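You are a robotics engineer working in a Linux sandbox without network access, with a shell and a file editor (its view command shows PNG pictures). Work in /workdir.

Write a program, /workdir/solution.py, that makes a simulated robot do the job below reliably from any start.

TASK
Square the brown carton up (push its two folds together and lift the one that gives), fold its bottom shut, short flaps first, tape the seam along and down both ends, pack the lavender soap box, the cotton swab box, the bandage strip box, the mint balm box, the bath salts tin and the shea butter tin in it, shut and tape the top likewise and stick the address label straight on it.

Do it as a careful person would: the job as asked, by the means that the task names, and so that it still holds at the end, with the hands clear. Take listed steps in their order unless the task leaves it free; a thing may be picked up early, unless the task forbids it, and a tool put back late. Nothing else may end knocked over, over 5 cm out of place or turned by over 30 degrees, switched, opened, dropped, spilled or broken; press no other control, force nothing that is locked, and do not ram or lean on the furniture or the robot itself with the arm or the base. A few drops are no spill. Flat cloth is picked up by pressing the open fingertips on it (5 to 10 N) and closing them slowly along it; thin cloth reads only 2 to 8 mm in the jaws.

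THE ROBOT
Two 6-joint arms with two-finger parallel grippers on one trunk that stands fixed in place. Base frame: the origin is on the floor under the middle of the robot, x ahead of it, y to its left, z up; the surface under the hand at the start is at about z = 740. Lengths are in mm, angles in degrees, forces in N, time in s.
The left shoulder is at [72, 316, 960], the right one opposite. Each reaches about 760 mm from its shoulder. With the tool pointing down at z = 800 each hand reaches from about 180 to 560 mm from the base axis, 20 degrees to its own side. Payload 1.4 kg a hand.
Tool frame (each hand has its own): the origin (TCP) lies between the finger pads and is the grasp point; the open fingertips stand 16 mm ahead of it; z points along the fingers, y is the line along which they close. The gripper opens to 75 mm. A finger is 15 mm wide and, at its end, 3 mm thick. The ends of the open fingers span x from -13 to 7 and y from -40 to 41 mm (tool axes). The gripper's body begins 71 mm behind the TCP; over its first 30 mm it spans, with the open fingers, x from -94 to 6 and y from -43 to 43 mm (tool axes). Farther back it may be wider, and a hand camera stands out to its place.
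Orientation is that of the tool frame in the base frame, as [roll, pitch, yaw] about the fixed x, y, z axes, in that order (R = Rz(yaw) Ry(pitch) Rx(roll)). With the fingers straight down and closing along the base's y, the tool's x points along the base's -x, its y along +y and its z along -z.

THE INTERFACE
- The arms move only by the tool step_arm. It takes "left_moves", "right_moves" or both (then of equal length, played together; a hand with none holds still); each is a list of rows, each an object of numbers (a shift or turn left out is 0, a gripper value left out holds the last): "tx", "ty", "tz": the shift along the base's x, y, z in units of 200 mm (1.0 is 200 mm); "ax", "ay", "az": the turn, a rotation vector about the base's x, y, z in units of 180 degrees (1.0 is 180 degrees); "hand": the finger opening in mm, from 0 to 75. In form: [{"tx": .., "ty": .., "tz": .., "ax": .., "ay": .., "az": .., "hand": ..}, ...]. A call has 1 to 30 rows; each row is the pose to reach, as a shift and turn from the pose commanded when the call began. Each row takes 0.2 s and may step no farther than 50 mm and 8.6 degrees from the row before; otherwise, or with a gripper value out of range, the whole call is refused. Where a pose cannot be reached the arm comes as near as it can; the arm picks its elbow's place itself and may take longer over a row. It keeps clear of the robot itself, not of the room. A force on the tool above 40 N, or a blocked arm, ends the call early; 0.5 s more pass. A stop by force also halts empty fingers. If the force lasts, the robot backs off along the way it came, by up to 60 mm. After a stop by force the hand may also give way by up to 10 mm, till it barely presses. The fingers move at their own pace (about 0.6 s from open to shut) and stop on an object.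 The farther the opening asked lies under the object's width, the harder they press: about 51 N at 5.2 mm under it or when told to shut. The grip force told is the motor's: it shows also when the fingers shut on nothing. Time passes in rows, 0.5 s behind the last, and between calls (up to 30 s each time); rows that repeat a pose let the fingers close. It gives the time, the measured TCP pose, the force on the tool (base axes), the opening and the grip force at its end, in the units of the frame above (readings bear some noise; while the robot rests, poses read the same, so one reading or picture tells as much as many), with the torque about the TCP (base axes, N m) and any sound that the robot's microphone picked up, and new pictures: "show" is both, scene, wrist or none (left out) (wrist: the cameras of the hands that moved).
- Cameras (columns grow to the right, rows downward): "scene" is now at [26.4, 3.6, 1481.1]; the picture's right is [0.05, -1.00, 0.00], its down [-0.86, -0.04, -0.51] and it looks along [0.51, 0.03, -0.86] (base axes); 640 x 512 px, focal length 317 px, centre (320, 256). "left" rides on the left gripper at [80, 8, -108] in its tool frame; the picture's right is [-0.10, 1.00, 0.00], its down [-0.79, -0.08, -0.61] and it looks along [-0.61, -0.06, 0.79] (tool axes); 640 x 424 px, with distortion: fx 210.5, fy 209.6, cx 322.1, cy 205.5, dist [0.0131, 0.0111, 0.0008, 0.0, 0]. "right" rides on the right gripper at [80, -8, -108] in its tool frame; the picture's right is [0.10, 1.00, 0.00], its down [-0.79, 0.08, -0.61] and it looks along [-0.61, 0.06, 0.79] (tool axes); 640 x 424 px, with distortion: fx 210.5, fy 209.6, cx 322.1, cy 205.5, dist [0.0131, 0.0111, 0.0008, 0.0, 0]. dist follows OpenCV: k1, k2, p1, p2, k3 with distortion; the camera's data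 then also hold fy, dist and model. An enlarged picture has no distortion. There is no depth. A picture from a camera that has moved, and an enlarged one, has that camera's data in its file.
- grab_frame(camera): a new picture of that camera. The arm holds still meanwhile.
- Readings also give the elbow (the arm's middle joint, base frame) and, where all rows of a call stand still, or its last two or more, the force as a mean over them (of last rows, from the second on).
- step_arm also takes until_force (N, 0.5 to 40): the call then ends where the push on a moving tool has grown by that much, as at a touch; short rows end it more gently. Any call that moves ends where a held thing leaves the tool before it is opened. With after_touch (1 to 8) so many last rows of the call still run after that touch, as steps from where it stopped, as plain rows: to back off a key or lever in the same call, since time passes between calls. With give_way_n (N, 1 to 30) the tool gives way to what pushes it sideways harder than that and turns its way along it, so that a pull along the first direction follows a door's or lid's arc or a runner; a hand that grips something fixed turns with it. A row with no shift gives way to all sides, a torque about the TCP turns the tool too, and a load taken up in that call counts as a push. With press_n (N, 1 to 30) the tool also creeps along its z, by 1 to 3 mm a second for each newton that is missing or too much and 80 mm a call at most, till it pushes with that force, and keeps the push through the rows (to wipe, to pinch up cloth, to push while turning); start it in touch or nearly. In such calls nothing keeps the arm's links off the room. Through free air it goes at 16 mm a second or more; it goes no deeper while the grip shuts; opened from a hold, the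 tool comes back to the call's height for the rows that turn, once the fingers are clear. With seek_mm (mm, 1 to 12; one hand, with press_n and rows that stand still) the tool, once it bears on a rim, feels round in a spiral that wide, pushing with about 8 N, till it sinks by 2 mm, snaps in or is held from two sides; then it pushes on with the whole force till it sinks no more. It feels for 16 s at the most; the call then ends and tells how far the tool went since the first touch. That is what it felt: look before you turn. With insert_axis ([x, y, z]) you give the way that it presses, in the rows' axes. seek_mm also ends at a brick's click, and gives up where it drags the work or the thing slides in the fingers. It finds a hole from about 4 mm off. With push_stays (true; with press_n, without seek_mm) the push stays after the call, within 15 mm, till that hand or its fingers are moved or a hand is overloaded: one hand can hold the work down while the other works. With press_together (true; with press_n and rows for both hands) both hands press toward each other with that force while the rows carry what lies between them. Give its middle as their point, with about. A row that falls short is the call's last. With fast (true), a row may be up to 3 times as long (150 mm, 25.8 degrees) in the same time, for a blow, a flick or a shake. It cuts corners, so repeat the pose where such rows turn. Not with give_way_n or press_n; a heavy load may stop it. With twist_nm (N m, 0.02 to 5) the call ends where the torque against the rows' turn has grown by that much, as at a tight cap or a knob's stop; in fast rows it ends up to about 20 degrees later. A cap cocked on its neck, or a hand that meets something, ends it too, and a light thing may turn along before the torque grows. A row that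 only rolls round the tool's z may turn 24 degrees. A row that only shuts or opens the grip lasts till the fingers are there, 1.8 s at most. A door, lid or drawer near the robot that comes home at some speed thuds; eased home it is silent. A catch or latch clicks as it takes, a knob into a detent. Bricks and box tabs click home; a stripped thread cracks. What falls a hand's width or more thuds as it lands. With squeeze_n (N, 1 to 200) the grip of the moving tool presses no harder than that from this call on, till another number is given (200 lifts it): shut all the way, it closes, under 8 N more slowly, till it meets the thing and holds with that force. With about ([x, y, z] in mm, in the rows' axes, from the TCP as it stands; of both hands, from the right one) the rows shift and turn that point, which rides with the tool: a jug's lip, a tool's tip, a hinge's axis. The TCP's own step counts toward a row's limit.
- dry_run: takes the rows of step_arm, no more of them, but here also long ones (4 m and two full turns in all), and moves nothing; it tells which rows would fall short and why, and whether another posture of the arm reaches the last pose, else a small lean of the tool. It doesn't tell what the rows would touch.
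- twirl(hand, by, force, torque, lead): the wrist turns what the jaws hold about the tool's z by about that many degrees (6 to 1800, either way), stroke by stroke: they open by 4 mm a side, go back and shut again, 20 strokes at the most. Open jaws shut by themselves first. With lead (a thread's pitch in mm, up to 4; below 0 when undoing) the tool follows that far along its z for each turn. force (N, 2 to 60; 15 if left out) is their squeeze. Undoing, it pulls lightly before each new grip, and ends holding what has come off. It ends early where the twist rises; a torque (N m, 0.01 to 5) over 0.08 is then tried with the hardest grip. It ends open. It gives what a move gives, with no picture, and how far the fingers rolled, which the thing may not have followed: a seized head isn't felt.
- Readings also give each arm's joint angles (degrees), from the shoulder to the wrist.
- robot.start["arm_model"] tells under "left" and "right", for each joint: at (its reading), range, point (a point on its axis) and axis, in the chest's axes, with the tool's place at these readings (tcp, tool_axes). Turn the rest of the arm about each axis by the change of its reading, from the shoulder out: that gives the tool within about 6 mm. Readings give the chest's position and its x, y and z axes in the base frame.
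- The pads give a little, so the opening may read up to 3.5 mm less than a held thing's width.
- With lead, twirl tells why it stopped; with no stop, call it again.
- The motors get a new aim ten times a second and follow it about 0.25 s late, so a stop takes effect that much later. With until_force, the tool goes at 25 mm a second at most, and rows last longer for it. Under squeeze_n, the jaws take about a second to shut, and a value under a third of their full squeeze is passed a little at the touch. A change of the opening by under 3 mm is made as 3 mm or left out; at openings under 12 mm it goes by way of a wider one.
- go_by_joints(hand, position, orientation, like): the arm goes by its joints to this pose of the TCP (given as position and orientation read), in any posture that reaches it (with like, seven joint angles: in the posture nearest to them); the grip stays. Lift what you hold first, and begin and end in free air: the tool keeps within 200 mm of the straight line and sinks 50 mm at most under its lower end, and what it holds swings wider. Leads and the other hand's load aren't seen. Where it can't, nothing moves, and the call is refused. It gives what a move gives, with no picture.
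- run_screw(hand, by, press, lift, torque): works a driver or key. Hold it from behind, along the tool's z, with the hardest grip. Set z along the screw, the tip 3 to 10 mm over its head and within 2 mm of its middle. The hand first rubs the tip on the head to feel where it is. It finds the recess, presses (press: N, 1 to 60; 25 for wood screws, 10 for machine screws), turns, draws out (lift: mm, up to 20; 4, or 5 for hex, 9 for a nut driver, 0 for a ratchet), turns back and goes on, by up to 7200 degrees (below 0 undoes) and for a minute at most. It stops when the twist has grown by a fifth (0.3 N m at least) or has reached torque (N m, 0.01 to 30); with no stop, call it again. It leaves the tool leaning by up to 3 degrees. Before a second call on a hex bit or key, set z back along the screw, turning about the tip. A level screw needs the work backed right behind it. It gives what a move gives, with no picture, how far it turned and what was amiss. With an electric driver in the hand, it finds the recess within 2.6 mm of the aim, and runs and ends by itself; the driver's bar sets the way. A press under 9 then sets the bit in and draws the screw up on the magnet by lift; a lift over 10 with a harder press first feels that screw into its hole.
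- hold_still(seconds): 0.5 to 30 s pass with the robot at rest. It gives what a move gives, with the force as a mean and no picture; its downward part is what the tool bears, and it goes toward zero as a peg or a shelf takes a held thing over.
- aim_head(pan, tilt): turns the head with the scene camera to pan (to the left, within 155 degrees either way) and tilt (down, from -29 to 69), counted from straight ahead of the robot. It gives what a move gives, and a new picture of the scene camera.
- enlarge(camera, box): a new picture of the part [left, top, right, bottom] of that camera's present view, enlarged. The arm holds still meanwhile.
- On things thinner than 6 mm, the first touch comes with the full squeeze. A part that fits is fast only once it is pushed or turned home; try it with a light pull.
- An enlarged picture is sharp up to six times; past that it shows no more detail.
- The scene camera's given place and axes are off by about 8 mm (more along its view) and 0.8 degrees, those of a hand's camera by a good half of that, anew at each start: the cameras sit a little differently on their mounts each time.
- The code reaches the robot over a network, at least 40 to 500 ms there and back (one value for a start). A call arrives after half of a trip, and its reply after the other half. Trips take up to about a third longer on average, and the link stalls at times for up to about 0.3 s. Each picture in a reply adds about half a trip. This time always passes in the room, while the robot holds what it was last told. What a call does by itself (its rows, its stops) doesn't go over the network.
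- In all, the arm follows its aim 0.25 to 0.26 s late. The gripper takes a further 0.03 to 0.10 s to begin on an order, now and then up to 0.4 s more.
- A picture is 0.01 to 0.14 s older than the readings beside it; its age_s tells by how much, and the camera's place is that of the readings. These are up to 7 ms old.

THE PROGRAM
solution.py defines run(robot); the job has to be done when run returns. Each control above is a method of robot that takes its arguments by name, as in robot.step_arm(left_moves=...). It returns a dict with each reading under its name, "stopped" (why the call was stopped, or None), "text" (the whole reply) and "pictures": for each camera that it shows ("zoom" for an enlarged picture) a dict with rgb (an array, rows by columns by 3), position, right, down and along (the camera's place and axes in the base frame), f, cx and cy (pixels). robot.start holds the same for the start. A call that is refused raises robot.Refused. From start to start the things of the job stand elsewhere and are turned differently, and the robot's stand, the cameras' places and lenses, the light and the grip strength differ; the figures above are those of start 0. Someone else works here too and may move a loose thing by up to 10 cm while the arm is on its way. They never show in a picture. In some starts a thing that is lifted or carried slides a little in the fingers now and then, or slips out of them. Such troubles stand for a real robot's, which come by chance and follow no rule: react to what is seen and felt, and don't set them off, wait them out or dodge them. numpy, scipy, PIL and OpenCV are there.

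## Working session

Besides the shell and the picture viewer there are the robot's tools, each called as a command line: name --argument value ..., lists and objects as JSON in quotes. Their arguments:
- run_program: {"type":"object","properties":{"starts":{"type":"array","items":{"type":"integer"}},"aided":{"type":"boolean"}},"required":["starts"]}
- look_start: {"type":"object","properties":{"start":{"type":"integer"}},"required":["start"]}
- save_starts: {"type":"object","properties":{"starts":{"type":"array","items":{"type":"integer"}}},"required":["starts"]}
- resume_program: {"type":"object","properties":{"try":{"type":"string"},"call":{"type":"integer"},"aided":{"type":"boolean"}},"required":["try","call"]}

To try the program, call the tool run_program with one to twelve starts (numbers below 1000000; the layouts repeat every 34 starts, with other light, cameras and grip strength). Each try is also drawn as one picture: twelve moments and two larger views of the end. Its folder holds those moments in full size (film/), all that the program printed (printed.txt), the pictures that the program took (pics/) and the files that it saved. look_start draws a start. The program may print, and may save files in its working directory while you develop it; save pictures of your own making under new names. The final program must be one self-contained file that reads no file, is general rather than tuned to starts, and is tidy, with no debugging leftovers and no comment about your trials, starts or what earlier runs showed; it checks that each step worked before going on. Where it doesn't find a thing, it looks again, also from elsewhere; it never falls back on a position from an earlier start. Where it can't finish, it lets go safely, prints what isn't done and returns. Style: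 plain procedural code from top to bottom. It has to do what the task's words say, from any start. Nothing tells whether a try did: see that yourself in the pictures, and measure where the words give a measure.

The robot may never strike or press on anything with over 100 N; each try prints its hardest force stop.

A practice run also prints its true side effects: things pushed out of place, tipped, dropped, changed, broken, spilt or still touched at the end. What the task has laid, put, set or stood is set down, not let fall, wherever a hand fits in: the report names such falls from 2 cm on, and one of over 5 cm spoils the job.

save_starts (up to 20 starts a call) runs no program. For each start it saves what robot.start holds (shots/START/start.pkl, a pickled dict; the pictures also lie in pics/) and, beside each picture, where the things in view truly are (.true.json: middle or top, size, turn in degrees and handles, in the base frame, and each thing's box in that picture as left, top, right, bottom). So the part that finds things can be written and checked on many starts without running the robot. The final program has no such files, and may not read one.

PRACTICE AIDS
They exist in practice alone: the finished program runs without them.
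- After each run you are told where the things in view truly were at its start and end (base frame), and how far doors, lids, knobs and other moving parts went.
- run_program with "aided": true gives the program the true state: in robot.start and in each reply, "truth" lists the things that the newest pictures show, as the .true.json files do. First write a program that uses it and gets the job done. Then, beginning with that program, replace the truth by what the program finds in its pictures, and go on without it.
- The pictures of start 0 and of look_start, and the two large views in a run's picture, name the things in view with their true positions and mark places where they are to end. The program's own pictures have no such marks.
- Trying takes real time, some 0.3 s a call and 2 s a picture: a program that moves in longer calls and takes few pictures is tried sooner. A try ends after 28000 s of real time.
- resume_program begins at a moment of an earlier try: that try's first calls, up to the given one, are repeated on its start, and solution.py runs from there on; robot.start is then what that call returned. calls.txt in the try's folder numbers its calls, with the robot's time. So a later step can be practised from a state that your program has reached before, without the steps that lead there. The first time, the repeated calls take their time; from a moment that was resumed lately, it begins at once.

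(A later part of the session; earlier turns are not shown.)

```bash
cd /workdir/src; cat a_kin.py b_motion.py c_vision.py
```

```text
"""Squares up a flat carton, shuts and tapes its bottom, packs six toiletries, shuts and tapes its top and labels it."""
from itertools import permutations, product

import cv2
import numpy as np
from scipy.optimize import least_squares
from scipy.spatial.transform import Rotation

TABLE = 740.0
X, Y, Z = np.eye(3)
SIDE = {'left': 1.0, 'right': -1.0}
state = {}


class Trouble(Exception):
    """A step that has not worked and cannot be put right."""


class Mishap(Trouble):
    """Something has slipped, moved or got in the way, and the step may be tried again."""


# ---------------------------------------------------------------- geometry

def vec(*a):
    return np.array(a, float)


def norm(v):
    return float(np.linalg.norm(v))


def unit(v):
    return v / norm(v)


def cs(deg):
    return np.cos(np.radians(deg)), np.sin(np.radians(deg))


def wrapped(deg, period=360):
    return (deg + period / 2) % period - period / 2


def bearing(v):
    return np.degrees(np.arctan2(v[1], v[0]))


def level(p, z):
    return vec(p[0], p[1], z)


def from_rotvec(deg):
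    return cv2.Rodrigues(np.radians(deg))[0]


def rotvec(R):
    return np.degrees(Rotation.from_matrix(R).as_rotvec())


def rot(axis, deg):
    return from_rotvec(unit(axis) * deg)


def frame(yaw):
    """The long axis (u, to the right) and the short axis (v, away) of a thing that is turned by yaw."""
    c, s = cs(yaw)
    return vec(c, s, 0), vec(-s, c, 0)


def spot(box, along=0.0, across=0.0, height=0.0):
    """A point given in the axes of a box, which is a place and a yaw."""
    u, v = frame(box[1])
    return box[0] + along * u + across * v + height * Z


def partway(a, b, t):
    return a[0] + (b[0] - a[0]) * t, a[1] + (b[1] - a[1]) * t


def close_to(a, b, mm, deg):
    return norm((a[0] - b[0])[:2]) < mm and abs(wrapped(a[1] - b[1], 180)) < deg


def tool_axes(z, x):
    """The tool's orientation with the fingers along z and the camera's side toward x."""
    z = unit(z)
    x = unit(x - z * (x @ z))
    return np.column_stack([x, np.cross(z, x), z])


def slant(lean, yaw):
    """Fingers that lean from straight down toward the bearing yaw, the camera behind them."""
    d = frame(yaw)[0]
    return tool_axes(cs(lean)[1] * d - cs(lean)[0] * Z, -cs(lean)[0] * d - cs(lean)[1] * Z)


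def up(target, h):
    return target[0] + h * Z, target[1]


def between(a, b, t):
    return a[0] + (b[0] - a[0]) * t, from_rotvec(rotvec(b[1] @ a[1].T) * t) @ a[1]


# ---------------------------------------------------------------- the arms

LO, HI = vec(-148, -88, 2, -88, 2, -118), vec(173, 118, 175, 88, 178, 118)
SHOULDER_OUT, UPPER, FORE, FORE_OFF, WRIST, HAND = 20.0, 264.0, 245.0, 60.0, 73.7, vec(43.5, 0, 166.5)
STIFFNESS = vec(200, 350, 225, 14, 12, 10)
FINGERTIP = vec(0, 0, 16)
DOWN = slant(0, 0)
PARK = {hand: (vec(200, 520 * s, 1020), DOWN) for hand, s in SIDE.items()}
# An arm's errors: six joint offsets, the shift and the turn of its base, and the sag of its wrist.
AS_READ = np.zeros(13)


def arm_base(hand, errors):
    return vec(60, 300 * SIDE[hand], 960) + errors[6:9], from_rotvec(errors[9:12])


def chain(hand, q, errors=None):
    """Shoulder, elbow, the two wrist joints, TCP and tool axes for six motor angles."""
    errors = state['errors'][hand] if errors is None else errors
    s, (base, R) = SIDE[hand], arm_base(hand, errors)
    q = q + errors[:6]
    R = R @ rot(Z, -s * q[0])
    shoulder = base + R @ vec(SHOULDER_OUT, 0, 0)
    R = R @ rot(Y, q[1])
    elbow = shoulder + R @ vec(0, 0, UPPER)
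    R = R @ rot(Y, q[2])
    wrist = elbow + R @ vec(-FORE_OFF, 0, FORE)
    R = R @ rot(Y, q[3] + errors[12] * cs(q[1:4].sum())[1])
    heel = wrist + R @ vec(0, 0, WRIST)
    R = R @ rot(X, -s * (q[4] - 90)) @ rot(Z, -s * q[5])
    return shoulder, elbow, wrist, heel, heel + R @ HAND, R


def solve_arm(hand, target, errors=None):
    """The motor angles for a TCP pose, and the least distance to a joint limit in degrees (below 0: out of reach)."""
    errors = state['errors'][hand] if errors is None else errors
    s, (base, B) = SIDE[hand], arm_base(hand, errors)
    w = (target[0] - target[1] @ HAND - base) @ B
    A = rot(Z, -bearing(w)) @ B.T @ target[1]
    side = -np.degrees(np.arcsin(np.clip(A[1, 2], -1, 1)))
    pitch = wrapped(np.degrees(np.arctan2(A[0, 2], A[2, 2])) - 135) + 135
    roll = bearing(((rot(Y, pitch) @ rot(X, side)).T @ A)[:, 0])
    r, h = np.hypot(w[0], w[1]) - SHOULDER_OUT - WRIST * cs(pitch)[1], w[2] - WRIST * cs(pitch)[0]
    fore, reach = np.hypot(FORE, FORE_OFF), np.hypot(r, h)
    bend = np.arccos(np.clip((reach ** 2 - UPPER ** 2 - fore ** 2) / (2 * UPPER * fore), -1, 1))
    q2 = np.degrees(np.arctan2(r, h) - np.arctan2(fore * np.sin(bend), UPPER + fore * np.cos(bend)))
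    q3 = np.degrees(bend + np.arctan2(FORE_OFF, FORE))
    q4 = pitch - errors[12] * cs(pitch)[1] - q2 - q3
    q = vec(-s * bearing(w), q2, q3, q4, 90 - s * side, -s * roll) - errors[:6]
    return q, min(np.min(q - LO), np.min(HI - q), (UPPER + fore - 6 - reach) / 1.5)


def margin(hand, target):
    return solve_arm(hand, target)[1]


def eased(hand, target, spare=1.5):
    """The pose with the least change of the tool's roll and lean that the arm can reach."""
    (p, R), (q, room) = target, solve_arm(hand, target)
    if room >= spare:
        return target
    R = R @ rot(Z, SIDE[hand] * (q[5] - np.clip(q[5], LO[5] + spare + 1, HI[5] - spare - 1)))
    axis = np.cross(p - arm_base(hand, AS_READ)[0], Z)
    for lean in np.arange(0, 70, 0.5):
        for sign in (1, -1):
            if margin(hand, (p, rot(axis, sign * lean) @ R)) >= spare:
                return p, rot(axis, sign * lean) @ R
    return target


def braced(hand, target, loads):
    """The command that brings the soft arm onto the target under loads, given as (place, force on the tool)."""
    p, R = eased(hand, target)
    q = solve_arm(hand, (p, R))[0]
    moved = [chain(hand, q + 0.01 * e)[4:] for e in np.eye(6)]
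    p, R = chain(hand, q)[4:]
    work = [sum(f @ (a + B @ R.T @ (place - p) - place) for place, f in loads) for a, B in moved]
    torque = np.array(work) / np.radians(0.01) / 1000
    return chain(hand, q - np.degrees(torque / STIFFNESS))[4:]


def tip_pose(place, R, point=FINGERTIP):
    return place - R @ point, R


def pushing(hand, place, R, push):
    """The command with which the fingertips stay at a place and push with the given force."""
    return braced(hand, tip_pose(place, eased(hand, tip_pose(place, R))[1]), [(place, -push)])


# ---------------------------------------------------------------- moving

def motor_angles(hand):
    now = state['now']
    R = Rotation.from_euler('xyz', now[hand + '_orientation'], degrees=True).as_matrix()
    return solve_arm(hand, (vec(*now[hand + '_position']), R), AS_READ)[0]


def pose(hand):
    """Where the TCP truly is."""
    return chain(hand, motor_angles(hand))[4:]


def aim(hand):
    """Where the TCP was last told to be."""
    return chain(hand, state['aim'][hand])[4:]


def tip(hand):
    p, R = pose(hand)
    return p + R @ FINGERTIP


def gap(hand):
    return float(state['now'][hand + '_finger_gap'])


def begin(robot):
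    state.update(now=robot.start, errors={hand: AS_READ for hand in SIDE}, camera_error=np.zeros(6), heard='', doubted=(Z, 0))
    state['aim'] = {hand: motor_angles(hand) for hand in SIDE}


def wait(robot, seconds):
    state['now'] = robot.hold_still(seconds=seconds)


def play(robot, rows, grips=None, **options):
    """Sends true poses, a list for each hand, in calls of 30 rows at most."""
    angles = {hand: [solve_arm(hand, target)[0] for target in poses] for hand, poses in rows.items()}
    for first in range(0, len(next(iter(rows.values()))), 30):
        moves = {}
        for hand in rows:
            p0, R0 = chain(hand, state['aim'][hand], AS_READ)[4:]
            moves[hand + '_moves'] = []
            for q in angles[hand][first:first + 30]:
                p, R = chain(hand, q, AS_READ)[4:]
                row = dict(zip(('tx', 'ty', 'tz', 'ax', 'ay', 'az'), np.r_[(p - p0) / 200, rotvec(R @ R0.T) / 180].tolist()))
                if grips and hand in grips:
                    row['hand'] = float(np.clip(grips[hand], 0, 75))
                moves[hand + '_moves'].append(row)
        now = state['now'] = robot.step_arm(**moves, **options)
        state['heard'] += str(now.get('heard', ''))
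        cut_short = now['stopped'] or next((key for key in now if 'out of reach' in key), None)
        for hand in rows:
            state['aim'][hand] = motor_angles(hand) if cut_short else angles[hand][first:first + 30][-1]
        called(now, cut_short)  # dbg
        if now['stopped']:
            raise Mishap(now['stopped'])
        if cut_short:
            return


def round_by_wrist(hand, a, b):
    """Eight poses from a to b. A wide turn goes the way that the wrist's joints allow."""
    qa, qb = solve_arm(hand, a)[0], solve_arm(hand, b)[0]
    if norm(rotvec(b[1] @ a[1].T)) < 50 and abs(qa[5] - qb[5]) < 90:
        return [between(a, b, t) for t in np.arange(1, 9) / 8]
    return [(a[0] + (b[0] - a[0]) * t, chain(hand, qa + (qb - qa) * t)[5]) for t in np.arange(1, 8) / 8] + [b]


def steps(a, b, mm, deg):
    return max(norm(b[0] - a[0]) / mm, norm(rotvec(b[1] @ a[1].T)) / deg, 1e-3)


def move(robot, left=None, right=None, mm=35.0, deg=7.0, rest=0, grips=None, **options):
    """Moves one hand or both through a pose or a list of poses, by mm and deg a row; two lists are played in step."""
    ways = {hand: [aim(hand)] + [eased(hand, target) for target in (way if isinstance(way, list) else [way])]
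            for hand, way in (('left', left), ('right', right)) if way is not None}
    count = max(len(way) for way in ways.values())
    for hand, way in ways.items():
        way += way[-1:] * (count - len(way))
        ways[hand] = way[:1] + [target for a, b in zip(way, way[1:]) for target in round_by_wrist(hand, a, b)]
    legs = 8 * (count - 1)
    length = np.cumsum([0] + [max(steps(way[i], way[i + 1], mm, deg) for way in ways.values()) for i in range(legs)])
    rows = {hand: [aim(hand)] for hand in ways}
    for u in np.interp(np.linspace(0, length[-1], int(np.ceil(length[-1])) + 1)[1:], length, np.arange(legs + 1)):
        i = min(int(u), legs - 1)
        ends = {hand: (rows[hand][-1], eased(hand, between(way[i], way[i + 1], u - i), 1.0)) for hand, way in ways.items()}
        parts = int(np.ceil(max(steps(a, b, 47, 8.1) for a, b in ends.values())))
        for hand, (a, b) in ends.items():
            rows[hand] += [between(a, b, (k + 1) / parts) for k in range(parts)]
    play(robot, {hand: poses[1:] + poses[-1:] * rest for hand, poses in rows.items()}, grips, **options)


def move_both(robot, pose_of, way, **options):
    """Moves both hands through the poses that pose_of(hand, *w) gives for each w of the way."""
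    move(robot, **{hand: [pose_of(hand, *w) for w in way] for hand in SIDE}, **options)


def grip(robot, hand, opening, **options):
    play(robot, {hand: [aim(hand)] * 2}, {hand: opening}, **options)


def pinch_flap(robot, squeeze):
    grip(robot, 'left', 0, squeeze_n=squeeze)
    if not 1 < gap('left') < 9:
        raise Mishap('the fingers have missed the flap')


def lag(hand, most=45.0):
    """The shift and turn by which the command leads the hand."""
    (p, R), (pa, Ra) = pose(hand), aim(hand)
    k = most / max(most, norm(pa - p))
    return k * (pa - p), k * rotvec(Ra @ R.T)


def shifted(target, bias):
    return target[0] + bias[0], from_rotvec(bias[1]) @ target[1]


def lead(robot, most=45.0, left=None, right=None, **options):
    """Moves like move(), the command leading by as much as the hand has lagged so far."""
    ways = {hand: [shifted(eased(hand, target), lag(hand, most)) for target in (way if isinstance(way, list) else [way])]
            for hand, way in (('left', left), ('right', right)) if way is not None}
    move(robot, **ways, **options)


def bear_down(robot, hand, place, R, force):
    """Presses the fingertips on a level face; gives their place as felt."""
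    for _ in range(2):
        move(robot, **{hand: pushing(hand, place, R, -force * Z)}, mm=7, rest=1)
        place = level(place, tip(hand)[2])
    return place


def park(robot, *hands):
    """Takes the hands up and out of the head camera's way."""
    move(robot, **{hand: [up(aim(hand), max(0, 1020 - aim(hand)[0][2])), PARK[hand]] for hand in hands or SIDE}, mm=45, deg=8)


# ---------------------------------------------------------------- seeing

def corrected(picture, error):
    """A picture of the head camera with its place (eye) and axes (right, down, along) put right."""
    axes = from_rotvec(error[3:]) @ np.column_stack([picture[k] for k in ('right', 'down', 'along')])
    return {**picture, 'eye': picture['position'] + error[:3], 'axes': axes}


def project(view, points):
    d = (points - view['eye']) @ view['axes']
    return d[..., :2] / d[..., 2:] * view['f'] + [view['cx'] - 0.5, view['cy'] - 0.5]


def sighted(view, pixel, z):
    """The point at height z that a pixel shows."""
    ray = view['axes'] @ vec(pixel[0] + 0.5 - view['cx'], pixel[1] + 0.5 - view['cy'], view['f'])
    return view['eye'] + ray * (z - view['eye'][2]) / ray[2]


def px_per_mm(view, point):
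    return view['f'] / ((point - view['eye']) @ view['axes'][:, 2])


def look_wide(robot, pan=0, tilt=56):
    state['now'] = robot.aim_head(pan=pan, tilt=tilt)
    state['wide'] = state['now']['pictures']['scene']
    return corrected(state['wide'], state['camera_error'])


def look(robot, point, half):
    """An enlarged picture that reaches half mm to either side of a point."""
    wide = corrected(state['wide'], state['camera_error'])
    size = min(half * px_per_mm(wide, point), 319) * vec(1, 0.8)
    middle = np.clip(project(wide, point), size, vec(640, 512) - size)
    reply = robot.enlarge(camera='scene', box=[int(a) for a in (*(middle - size), *(middle + size))])
    looked(reply)  # dbg
    return corrected(reply['pictures']['zoom'], state['camera_error'])


def hand_view(robot, hand, target=None):
    """A picture of a hand's camera, its place and axes being those that it has with the TCP at a target, or where it is."""
    view = corrected(robot.grab_frame(camera=hand)['pictures'][hand], np.zeros(6))
    (p, R), (true_p, true_R) = chain(hand, motor_angles(hand), AS_READ)[4:], target or pose(hand)
    return {**view, 'eye': true_p + true_R @ R.T @ (view['eye'] - p), 'axes': true_R @ R.T @ view['axes']}


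def colours(view, points):
    """The colours that a picture shows at an array (rows, columns, 3) of points."""
    return cv2.remap(view['rgb'], project(view, points).astype('f4'), None, cv2.INTER_LINEAR)


def hsv(rgb):
    """Hue in degrees, saturation and brightness from 0 to 1."""
    return cv2.cvtColor(rgb.astype('f4') / 255, cv2.COLOR_RGB2HSV).transpose(2, 0, 1)


def patch(centre, yaw, length, width, step=2.0):
    """A level grid of points about a centre."""
    u, v = frame(yaw)
    a, b = (np.arange(-size / 2, size / 2 + 0.01, step) for size in (length, width))
    return centre + a[:, None, None] * u + b[None, :, None] * v


def ring(*corners):
    return list(zip(corners, corners[1:] + corners[:1]))


def rectangle(length, width, z, along=0.0, across=0.0):
    return ring(*[(along + a * length / 2, across + b * width / 2, z) for a, b in ((-1, -1), (1, -1), (1, 1), (-1, 1))])


def circle(radius, z, along=0.0, across=0.0):
    return ring(*[(along + 1.02 * radius * cs(a)[0], across + 1.02 * radius * cs(a)[1], z) for a in range(0, 360, 30)])


def edge_scores(view, image, pieces, places, yaw, reach):
    """For each place of a thing, how clearly the picture shows its edges there, from 0 to 1."""
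    points = pieces @ rot(Z, yaw).T
    ends = project(view, points[:, [0, -1]] + places.mean(0))
    across = (ends[:, 1] - ends[:, 0])[:, ::-1] * vec(1, -1)
    across *= reach / np.linalg.norm(across, axis=1, keepdims=True)
    pixels = project(view, places[:, None, None] + points)
    sides = [cv2.remap(image, (pixels + s * across[:, None]).reshape(len(places), -1, 2).astype('f4'), None,
                       cv2.INTER_LINEAR, borderMode=cv2.BORDER_REPLICATE) for s in (-1, 1)]
    contrast = np.linalg.norm((sides[0] - sides[1]).reshape(*pixels.shape[:3], 3).mean(2), axis=2)
    return (contrast / (contrast + 0.15)).mean(1)


def fit_edges(view, edges, place, yaw, mm, deg):
    """Slides a thing's edges by up to mm (one figure, or one for x and y each) and turns them by up to deg about a guess,
    till they lie on those in the picture. Gives place, yaw and score."""
    pieces = []
    for a, b in np.array(edges, float):
        n = int(np.ceil(norm(b - a) / 45))
        pieces += list(np.linspace(a, b, 6 * n + 2)[1:-1].reshape(n, 6, 3))
    pieces, place, mm = np.array(pieces), level(place, 0), mm * np.ones(2)
    per_mm, scale = np.degrees(1 / np.linalg.norm(pieces[..., :2], axis=2).max()), px_per_mm(view, place + pieces.mean((0, 1)))
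    picture, best = np.log(view['rgb'].astype('f4') + 12), [(0, place, yaw)]
    for step, keep in ((4, 5), (1.4, 2), (0.5, 1)):
        blur = max(0.8, 0.45 * step * scale)
        image, found = cv2.GaussianBlur(picture, (0, 0), blur), []
        grid = np.stack(np.meshgrid(*[step * np.arange(-n, n + 1) for n in np.ceil(mm / step - 0.2)], 0), -1).reshape(-1, 3)
        for _, p, a in best:
            for turn in np.linspace(-deg, deg, 2 * int(deg / step / per_mm + 0.9) + 1):
                scores = edge_scores(view, image, pieces, p + grid, a + turn, 1.5 * blur)
                found += [(float(scores[i]), p + grid[i], a + turn) for i in np.argsort(-scores)[:12]]
        best = []
        for f in sorted(found, key=lambda f: -f[0]):
            if len(best) < keep and all(norm(f[1] - b[1]) + abs(f[2] - b[2]) / per_mm > 2.5 * step for b in best):
                best.append(f)
        mm, deg = step * (mm > 0), step * per_mm * (deg > 0)
    return best[0][1], best[0][2], best[0][0]
```

```bash
cd /workdir/src; cat d_calib.py e_things.py z_run.py
```

```text
# ---------------------------------------------------------------- calibration

TABLE_DEPTH, TABLE_WIDTH = 860.0, 1196.0
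FINGER = np.array([(x, y, z) for z, xs, ys in ((16, (-4.5, 6), (0, 3.3)), (-14, (-32, 5.3), (0, 8))) for x in xs for y in ys])
# The left hand's poses in front of the head camera (place, lean, bearing, roll); the right hand's mirror them.
SHOWS = ((470, 440, 930, 85, -30, 45), (300, 200, 1080, 85, -30, 45), (220, 200, 930, 65, -60, 45),
         (380, 0, 930, 85, -60, 45), (380, -100, 930, 85, -90, 45), (220, -100, 1080, 85, -120, 0),
         (300, -100, 930, 65, -120, 0), (220, 0, 930, 65, -120, 0), (220, 100, 930, 65, -90, 0),
         (220, 100, 1080, 65, -90, 0), (470, 440, 1000, 65, -30, -90), (380, 440, 1000, 45, -30, -90))
# What to expect of the head camera's error and of each arm's, and by how much they may differ from that.
USUAL = np.r_[np.zeros(6), [0, 0.7, 0, 0, 0, 0, 0, 0, -3, 0, -1.3, 0, 0.75] * 2]
SPREAD = np.r_[5, 5, 8, 0.6, 0.6, 0.6, [0.7, 0.7, 0.7, 2, 2, 3, 7, 1.5, 1, 0.2, 0.3, 0.1, 0.15] * 2]


def table_edges(left, near, far):
    """Each edge of the table: the way across it, the way along it, where it lies, and its two ends."""
    right = left - TABLE_WIDTH
    return (Y, X, left, near, far), (Y, X, right, near, far), (X, Y, near, right, left), (X, Y, far, right, left)


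def find_table_edges(view, table, reach):
    """Pixels on the table's edges, each with the number of its edge."""
    seen = []
    for i, (across, along, offset, first, last) in enumerate(table_edges(*table)):
        piece = [(TABLE * Z - 60 * along, TABLE * Z + 60 * along)]
        for s in np.linspace(first + 80, last - 80, 7):
            place, _, score = fit_edges(view, piece, offset * across + s * along, 0, reach * across[:2], 0)
            if score > 0.5:
                seen.append((i, project(view, level(place, TABLE))))
    return seen


def finger_marks(target, opening):
    p, R = target
    return np.array([p + R @ vec(-2, s * (opening / 2 + 2), 6) for s in (-1, 1)])


def find_fingers(view, target, opening, reach):
    """The pixels of the two finger marks, found by the fingers' outlines; None where these do not show."""
    outlines = []
    for s in (-1, 1):
        points = target[0] + (FINGER + opening / 2 * Y) * vec(1, s, 1) @ target[1].T
        pixels = project(view, points)
        hull = cv2.convexHull(pixels.astype('f4'), returnPoints=False).ravel()
        outlines.append(np.array([(points[i], points[j]) for i, j in ring(*hull)
                                  if min(i, j) < 4 and norm(pixels[i] - pixels[j]) > 2.5 * px_per_mm(view, points[0])]))
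    centre, seen = level(target[0], 0), []
    place, turn, _ = fit_edges(view, np.vstack(outlines) - centre, centre, 0, reach, 6)
    for outline, mark in zip(outlines, finger_marks(target, opening)):
        foot = level(mark, 0)
        found, _, score = fit_edges(view, outline - foot, place + rot(Z, turn) @ (foot - centre), turn, 4, 3)
        if score < 0.66:
            return None
        seen.append(project(view, level(found, mark[2])))
    return np.array(seen)


def fit_errors(wide, shows):
    """Finds the errors of the head camera and of both arms from the table's edges and the pictures of the fingers.
    Gives the least number of pictures of one hand that agree with them."""
    def arm(x, hand):
        return x[6:19] if hand == 'left' else x[19:32]

    def misfit(x):
        rows = []
        for hand, q, opening, picture, seen in fingers:
            view, target = corrected(picture, x[:6]), chain(hand, q, arm(x, hand))[4:]
            a, b = (project(view, finger_marks(target, opening)) - seen) / px_per_mm(view, target[0])
            rows += [*(a + b) / 1.5, *(a - b) / 0.55]
        view, edges = corrected(wide, x[:6]), table_edges(*x[32:])
        rows += [(sighted(view, pixel, TABLE) @ edges[i][0] - edges[i][2]) / (1.0 if i < 2 else 3.0) for i, pixel in table]
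        return np.r_[rows, (x[:32] - USUAL) / SPREAD]
    middle = fit_edges(wide, rectangle(TABLE_DEPTH, TABLE_WIDTH, TABLE), vec(720, 0), 0, 150, 0)[0]
    x = np.r_[USUAL, middle[1] + TABLE_WIDTH / 2, middle[0] - TABLE_DEPTH / 2, middle[0] + TABLE_DEPTH / 2]
    for reach in (36, 8):
        table = find_table_edges(corrected(wide, x[:6]), x[32:], reach + 8)
        fingers = [(hand, q, opening, picture, find_fingers(corrected(picture, x[:6]), chain(hand, q, arm(x, hand))[4:], opening, reach))
                   for hand, q, opening, picture in shows]
        fingers = [f for f in fingers if f[-1] is not None]
        for loss in ('soft_l1', 'cauchy'):
            x = least_squares(misfit, x, loss=loss, f_scale=2, x_scale=np.r_[SPREAD, 5, 5, 5], max_nfev=25).x
    state.update(camera_error=x[:6], errors={hand: arm(x, hand) for hand in SIDE})
    agree = np.abs(misfit(x)[:4 * len(fingers)]).reshape(-1, 4).max(1) < 4
    say('errors', x[:6], x[6:19], x[19:32], x[32:], len(table))  # dbg
    return min(sum(ok for ok, f in zip(agree, fingers) if f[0] == hand) for hand in SIDE)


def calibrate(robot):
    """The motors' readings and the head camera's given place are both off: the camera watches the open fingers to put that right."""
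    park(robot)
    wide, shows = look_wide(robot), []
    for lift in (0, 25):
        for hand, s in SIDE.items():
            for x, y, z, lean, yaw, roll in SHOWS:
                target = tip_pose(vec(x, s * y, z + lift), slant(lean, s * yaw) @ rot(Z, s * roll))
                move(robot, **{hand: target}, mm=45, deg=8, rest=2, grips={hand: 75})
                shows.append((hand, motor_angles(hand), gap(hand), look(robot, pose(hand)[0], 110)))
            park(robot, hand)
        if fit_errors(wide, shows) >= 7:
            return
    raise Trouble('the head camera does not make out the fingers')


# ---------------------------------------------------------------- finding things

BOARD, FEEDER_TOP, GUN_LEVEL = TABLE + 9, TABLE + 84, TABLE + 38
LABEL = (114, 76)
# Each item: its size, its range of hues, and the saturation that it has at least.
ITEMS = {'lavender soap box': ((75, 50, 28), (250, 320), 0.25), 'cotton swab box': ((75, 50, 30), (178, 225), 0.3),
         'bandage strip box': ((70, 45, 26), (15, 43), 0.75), 'mint balm box': ((70, 40, 34), (105, 165), 0.45),
         'bath salts tin': ((46, 46, 48), (-40, 15), 0.3), 'shea butter tin': ((50, 50, 34), (42, 72), 0.65)}
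LENGTH, WIDTH, FLAP = 224, 154, 76
BOTTOM_UP, UPRIGHT = 172, 98
# The carton's shapes. Lying: its size along u, along v and upward. Standing: the height of the upper flaps' hinges,
# and the angles of the short and the long flaps.
LYING = {'flat': (382, 248, 8), 'tube': (222, 248, 158), 'one end shut': (222, 174, 158)}
OPEN, CREASED, FOLDED, SHUT = (0, 0), (70, 0), (90, 51), (90, 90)
# How clearly the edges of each shape show in a picture.
CLEAR = {'flat': 0.48, 'tube': 0.65, 'one end shut': 0.62, OPEN: 0.62, CREASED: 0.6, FOLDED: 0.52, SHUT: 0.58}


def search(robot, what, finder, centre, half):
    """Looks about a place till the finder makes the thing out; each time it looks farther round, and with the head turned."""
    for pan, more in ((None, 0), (None, 100), (12, 160), (-12, 160)):
        if pan is not None:
            look_wide(robot, pan, 60)
        found = finder(look(robot, centre, half + more), more)
        if pan is not None:
            look_wide(robot)
        if found is not None:
            return found
    raise Trouble(f'{what} is not to be seen')


def colour_share(view, points, hues, saturation):
    """For each point, how well it has the given colour, from 0 to 1."""
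    h, s, _ = hsv(colours(view, points))
    return ((h - hues[0]) % 360 < hues[1] - hues[0]) * np.clip(s / saturation, 0, 1) ** 3


def colour_spots(view, centre, half, hues, saturation):
    """The three places about a centre where a colour stands out most."""
    grid = patch(centre, 0, 2 * half, 2 * half)
    share = colour_share(view, grid, hues, saturation)
    spots = cv2.GaussianBlur(share, (0, 0), 7) - cv2.GaussianBlur(share, (0, 0), 25)
    peaks = (spots == cv2.dilate(spots, np.ones((21, 21)))) & (spots > 0.1)
    return grid[peaks][np.argsort(-spots[peaks])[:3]]


def is_round(size):
    return size[0] == size[1]


def solid(view, box, size, floor):
    """The edges of a box or tin that the camera can see, those of its top first."""
    eye, rise = (view['eye'] - level(box[0], 0)) @ rot(Z, box[1]), size[2] * Z
    foot = np.array(circle(size[0] / 2, floor) if is_round(size) else rectangle(*size[:2], floor))
    if size[0] == size[2] != size[1]:
        side = np.sign(eye[1])
        foot = np.array(circle(size[0] / 2, -size[1] / 2)) @ rot(X, 90 * side) + (floor + size[2] / 2) * Z
        rise = side * size[1] * Y
    faces = [size[2] > 20 and unit(np.cross(b - a, rise)) @ unit(eye - a) > 0.06 for a, b in foot]
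    return [*(foot + rise), *foot[faces], *[(a, a + rise) for i, (a, _) in enumerate(foot) if faces[i] != faces[i - 1]]]


def item_fit(view, name, guess, mm, deg):
    """An item's place, yaw and size as it lies, near a guess of these, and how well its edges and its colour fit there."""
    (_, hues, saturation), floor, size = ITEMS[name], guess[0][2], guess[2]
    place, yaw, score = fit_edges(view, solid(view, guess, size, floor), *guess[:2], mm, 0 if is_round(size) else deg)
    share = np.mean([colour_share(view, patch(level(place, floor + h * size[2]), yaw, 0.7 * size[0], 0.7 * size[1]), hues, saturation)
                     for h in (0.2, 0.9)])
    return (level(place, floor), yaw, size), score * min(1, 0.7 + share) * (share > 0.04)


def item_in(view, name, centre, half, tipped=False):
    """An item that stands within half mm of a centre, or None. Tipped: it may also lie on another of its sides."""
    (a, b, c), hues, saturation = ITEMS[name]
    fits = [item_fit(view, name, (level(seed, BOARD), yaw, size), 28, 15)
            for seed in colour_spots(view, level(centre, BOARD + 0.6 * c), half, hues, saturation)
            for size in {(a, b, c), (a, c, b), (b, c, a)} if tipped or size == (a, b, c)
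            for yaw in range(0, 180, 180 if is_round(size) else 30)]
    box, score = max(fits, key=lambda fit: fit[1], default=(None, 0))
    noted(name, *(box or (None, None))[:2], score, *(box[2:] if tipped and box else ()))  # dbg
    return box if score > 0.52 else None


def find_item(robot, name, near, half, tipped=False):
    return search(robot, 'the ' + name, lambda view, more: item_in(view, name, near, half + more, tipped), level(near, BOARD + 30), half + 40)


def find_label(robot, near, half):
    """Place and yaw of the label on its feeder."""
    def finder(view, more):
        place, yaw, score = fit_edges(view, rectangle(*LABEL, FEEDER_TOP), near, 0, half + more, 12)
        _, saturation, _ = hsv(colours(view, patch(level(place, FEEDER_TOP), yaw, LABEL[0] - 10, LABEL[1] - 10)))
        noted('address label', place, yaw - 90, score)  # dbg
        return (level(place, FEEDER_TOP), yaw) if score > 0.75 and np.median(saturation) < 0.2 else None
    return search(robot, 'the label', finder, level(near, FEEDER_TOP), half + 80)


GUN_EDGES = rectangle(125, 22, GUN_LEVEL + 17, 2.5) + circle(53, GUN_LEVEL + 24, 129, 27) + circle(36, GUN_LEVEL + 24, 129, 27)


def handle_shows(view, gun):
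    """Whether the free end of the gun's red handle is just where it should be."""
    red = [colour_share(view, patch(spot(gun, along, 0, 17), gun[1], length, 14), (-20, 15), 0.5).mean() for along, length in ((-35, 36), (-98, 16))]
    say('  handle', *red)  # dbg
    return red[0] > 0.75 and red[1] < 0.3


def find_gun(robot, near, yaw):
    """Place of the middle of the gun's handle, and the bearing from there to its head."""
    def finder(view, more):
        place, turn, score = fit_edges(view, GUN_EDGES, near, yaw, 50 + more / 1.5, 12 + more / 4)
        red = colour_share(view, patch(level(place, GUN_LEVEL + 17), turn, 90, 12), (-20, 15), 0.5).mean()
        noted('red tape gun', place + rot(Z, turn) @ vec(93, 17, 0), turn, score, red)  # dbg
        return (level(place, GUN_LEVEL), turn) if score > 0.55 and red > 0.5 else None
    return search(robot, 'the tape gun', finder, level(near, GUN_LEVEL) + 70 * frame(yaw)[0], 210)


def carton_edges(view, box, shape):
    if shape == 'flat':
        slots = [((x, 50 * end, TABLE + 8), (x, 122 * end, TABLE + 8)) for x in (-40, -34) for end in (-1, 1)]
        return solid(view, box, LYING[shape], TABLE) + slots
    if shape in LYING:
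        return solid(view, box, LYING[shape], TABLE)
    height, (short, long) = shape
    edges = solid(view, box, (LENGTH, WIDTH, height), TABLE)
    hinges, edges = edges[:4], edges[4:]
    for (a, b), angle, lower in zip(hinges, (long, short) * 2, (0, 4) * 2):
        a, b = a + 4 * unit(b - a) - lower * Z, b - 4 * unit(b - a) - lower * Z
        flap = FLAP * (cs(angle)[0] * Z + cs(angle)[1] * unit(np.cross(Z, b - a)))
        edges += [(a, b)] * (angle > 30) + [(a, a + flap), (a + flap, b + flap), (b + flap, b)] * (angle < 65)
    return edges


def carton_in(view, shape, box, mm, deg, shear=0.0):
    """The carton's place and yaw near a guess, and how well the shape fits. Shear shifts its back wall along u."""
    for reach in ((mm, deg), (4, 2)):
        edges = np.array(carton_edges(view, box, shape))
        edges[..., 0] += shear * (edges[..., 2] - TABLE if shape in LYING else edges[..., 1]) / WIDTH
        place, yaw, score = fit_edges(view, edges, *box, *reach)
        box = level(place, TABLE), yaw
    return box, score


def find_carton(robot, *shapes, mm=50, deg=16):
    """Looks where the carton has got to and which of some shapes it has, and keeps both in mind."""
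    def merit(fit):
        return fit[1] / CLEAR[fit[2] if fit[2] in LYING else fit[2][1]]

    def finder(view, more):
        fits = [(*carton_in(view, shape, state['carton'], mm + more / 2, deg + more / 5, shear), shape)
                for shape in shapes for shear in ((0,) if shape in LYING else (0, 8))]
        best = max(fits, key=merit)
        noted(best[2], *best[0], merit(best), *[merit(f) for f in fits if f[2] != best[2]])  # dbg
        return (best[0], best[2]) if merit(best) > 0.7 else None
    shapes = shapes or (state['shape'],)
    height = max(LYING[shape][2] if shape in LYING else shape[0] + FLAP for shape in shapes)
    state['carton'], state['shape'] = search(robot, 'the carton', finder, spot(state['carton'], height=height / 2), 220 + mm)
    return state['carton']


def tape_shows(robot):
    """Whether both edges of the tape show all along the seam and down the left end."""
    box, top = state['carton'], TABLE + state['shape'][0] + 2
    view = look(robot, level(box[0], top - 40), 200)
    stretches = [((along - 20, top), (along + 20, top)) for along in range(-88, 89, 44)] + [((-112, top - 14), (-112, top - 44))]
    scores = [fit_edges(view, [[(along, across, z) for along, z in ends] for across in (-24, 24)], *box, 5, 0)[2] for ends in stretches]
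    say('  tape', 100 * np.array(scores))  # dbg
    return min(scores) > 0.35


def doubt(box, what):
    """A thing is not to be seen where it was. Unless it was found there again after the last such doubt, it has been moved."""
    if not close_to(box, state['doubted'], 4, 5):
        state['doubted'] = box
        raise Mishap(f'{what} has been moved')


# ---------------------------------------------------------------- the job

def let_go(robot):
    """Puts back what a hand still carries, opens the fingers a little and parks both hands."""
    for _ in range(3):
        try:
            if holds_item():
                set_down(robot, [up(state['taken from'], h) for h in (RIM + 30 - BOARD, 60, 2)])
            for hand in ('left',) if holds_gun() else SIDE:
                p, R = pose(hand)
                move(robot, **{hand: (p, R)}, mm=12, rest=3, grips={hand: gap(hand) + 12})
                move(robot, **{hand: (p - 30 * R[:, 2], R)}, mm=12)
            park(robot, *('left',) if holds_gun() else SIDE)
            if holds_gun():
                lay_gun(robot)
            break
        except (Mishap, robot.Refused) as mishap:
            print(f'While letting go: {mishap}.')
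    for key in ('flipped', 'taken from'):
        state.pop(key, None)


def attempt(robot, action, *details):
    """Whether an action has gone through without a mishap; after one, the hands are clear again."""
    try:
        action(robot, *details)
        return True
    except Mishap as mishap:
        print(f'Mishap: {mishap}.')
        say('MISHAP', mishap)  # dbg
        let_go(robot)
        return False


def reshape(robot, shape, action, *details):
    """Repeats an action on the carton till it shows the new shape."""
    for _ in range(4):
        before = state['shape']
        smooth = attempt(robot, action, *details)
        find_carton(robot, before, shape, mm=50 if smooth else 120, deg=16 if smooth else 32)
        say(creases())  # dbg
        if state['shape'] == shape:
            return
    raise Trouble('the carton does not take its shape')


def survey(robot):
    look_wide(robot)
    label = find_label(robot, vec(500, -410), 140)
    state['label'] = label = find_label(robot, label[0], 20)
    state['gun'] = find_gun(robot, label[0] + vec(-120, 109, 0), 0)
    items = state['items'] = {name: find_item(robot, name, label[0] + vec(10, 805, 0), 220) for name in ITEMS}
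    state['board'] = level(np.mean([box[0] for box in items.values()], 0), TABLE), items['cotton swab box'][1], (220, 260, BOARD - TABLE)
    state['carton'] = level(label[0] + vec(-20, 400, 0), TABLE), -90
    find_carton(robot, 'flat', mm=130, deg=28)


def square_up(robot):
    reshape(robot, 'tube', open_tube)


def stand_bottom_up(robot):
    reshape(robot, (BOTTOM_UP, OPEN), stand_up, closing_place())
    bring_to(robot, closing_place(), 25, 8)


def fold_shut(robot):
    height = state['shape'][0]
    reshape(robot, (height, CREASED), crease_short_flaps)
    reshape(robot, (height, FOLDED), fold_long_flaps)


def tape(robot):
    height = state['shape'][0]
    for _ in range(6):
        attempt(robot, tape_once)
        find_carton(robot, (height, FOLDED), (height, SHUT))
        if state['shape'] == (height, SHUT) and tape_shows(robot):
            return
    raise Trouble('the tape does not hold')


def turn_upright(robot):
    place, yaw = packing_place()
    reshape(robot, 'one end shut', tip_over)
    reshape(robot, (UPRIGHT, OPEN), stand_up, (place, max(yaw, -120)))
    carry(robot, packing_place())


def pack(robot):
    items = state['items'] = {name: find_item(robot, name, state['board'][0], 170) for name in ITEMS}
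    places = [a[0] + t * (b[0] - a[0]) for a, b in permutations(items.values(), 2) for t in (0, 1 / 3)]
    state['places'] = sorted(np.unique(places, axis=0), key=lambda place: norm(place - arm_base('left', AS_READ)[0]))
    state.update(slots={kind: list(slots) for kind, slots in SLOTS.items()}, jumbled=False, item=None)
    for _ in range(24):
        attempt(robot, pack_next)
        find_carton(robot, mm=30, deg=10)
        if state['item'] in items:
            attempt(robot, find_again, state['item'])
        inside()  # dbg
        if not items:
            lies_inside(robot, 'mint balm box')  # dbg
            return
    raise Trouble('the ' + ', the '.join(items) + ' could not be packed')


def put_gun_back(robot):
    if not any(attempt(robot, shift_gun, state['gun home'], 20, 12) for _ in range(4)):
        raise Trouble('the tape gun does not stay in the hand')


def label_carton(robot):
    if not any(attempt(robot, stick_label) for _ in range(3)):
        raise Trouble('the label does not stay in the hand')


JOB = (('calibrating', calibrate), ('finding the things', survey), ('squaring the carton up', square_up),
       ('standing it bottom up', stand_bottom_up), ('folding the bottom shut', fold_shut), ('taping the bottom', tape),
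       ('turning it upright', turn_upright), ('packing', pack), ('bringing it back', lambda robot: carry(robot, closing_place())),
       ('folding the top shut', fold_shut), ('taping the top', tape), ('putting the tape gun back', put_gun_back),
       ('sticking the label on', label_carton))


def run(robot):
    robot = harness(robot)  # dbg
    begin(robot)
    for number, (name, step) in enumerate(JOB):
        if skipped(number, name): continue  # dbg
        try:
            step(robot)
        except (Trouble, robot.Refused) as trouble:
            let_go(robot)
            print(f'Stopped at {name}: {trouble}. Not done: {", ".join(name for name, _ in JOB[number:])}.')
            say('STOPPED', trouble)  # dbg
            break
    else: skipped(len(JOB), 'end')  # dbg
    finished()  # dbg
```

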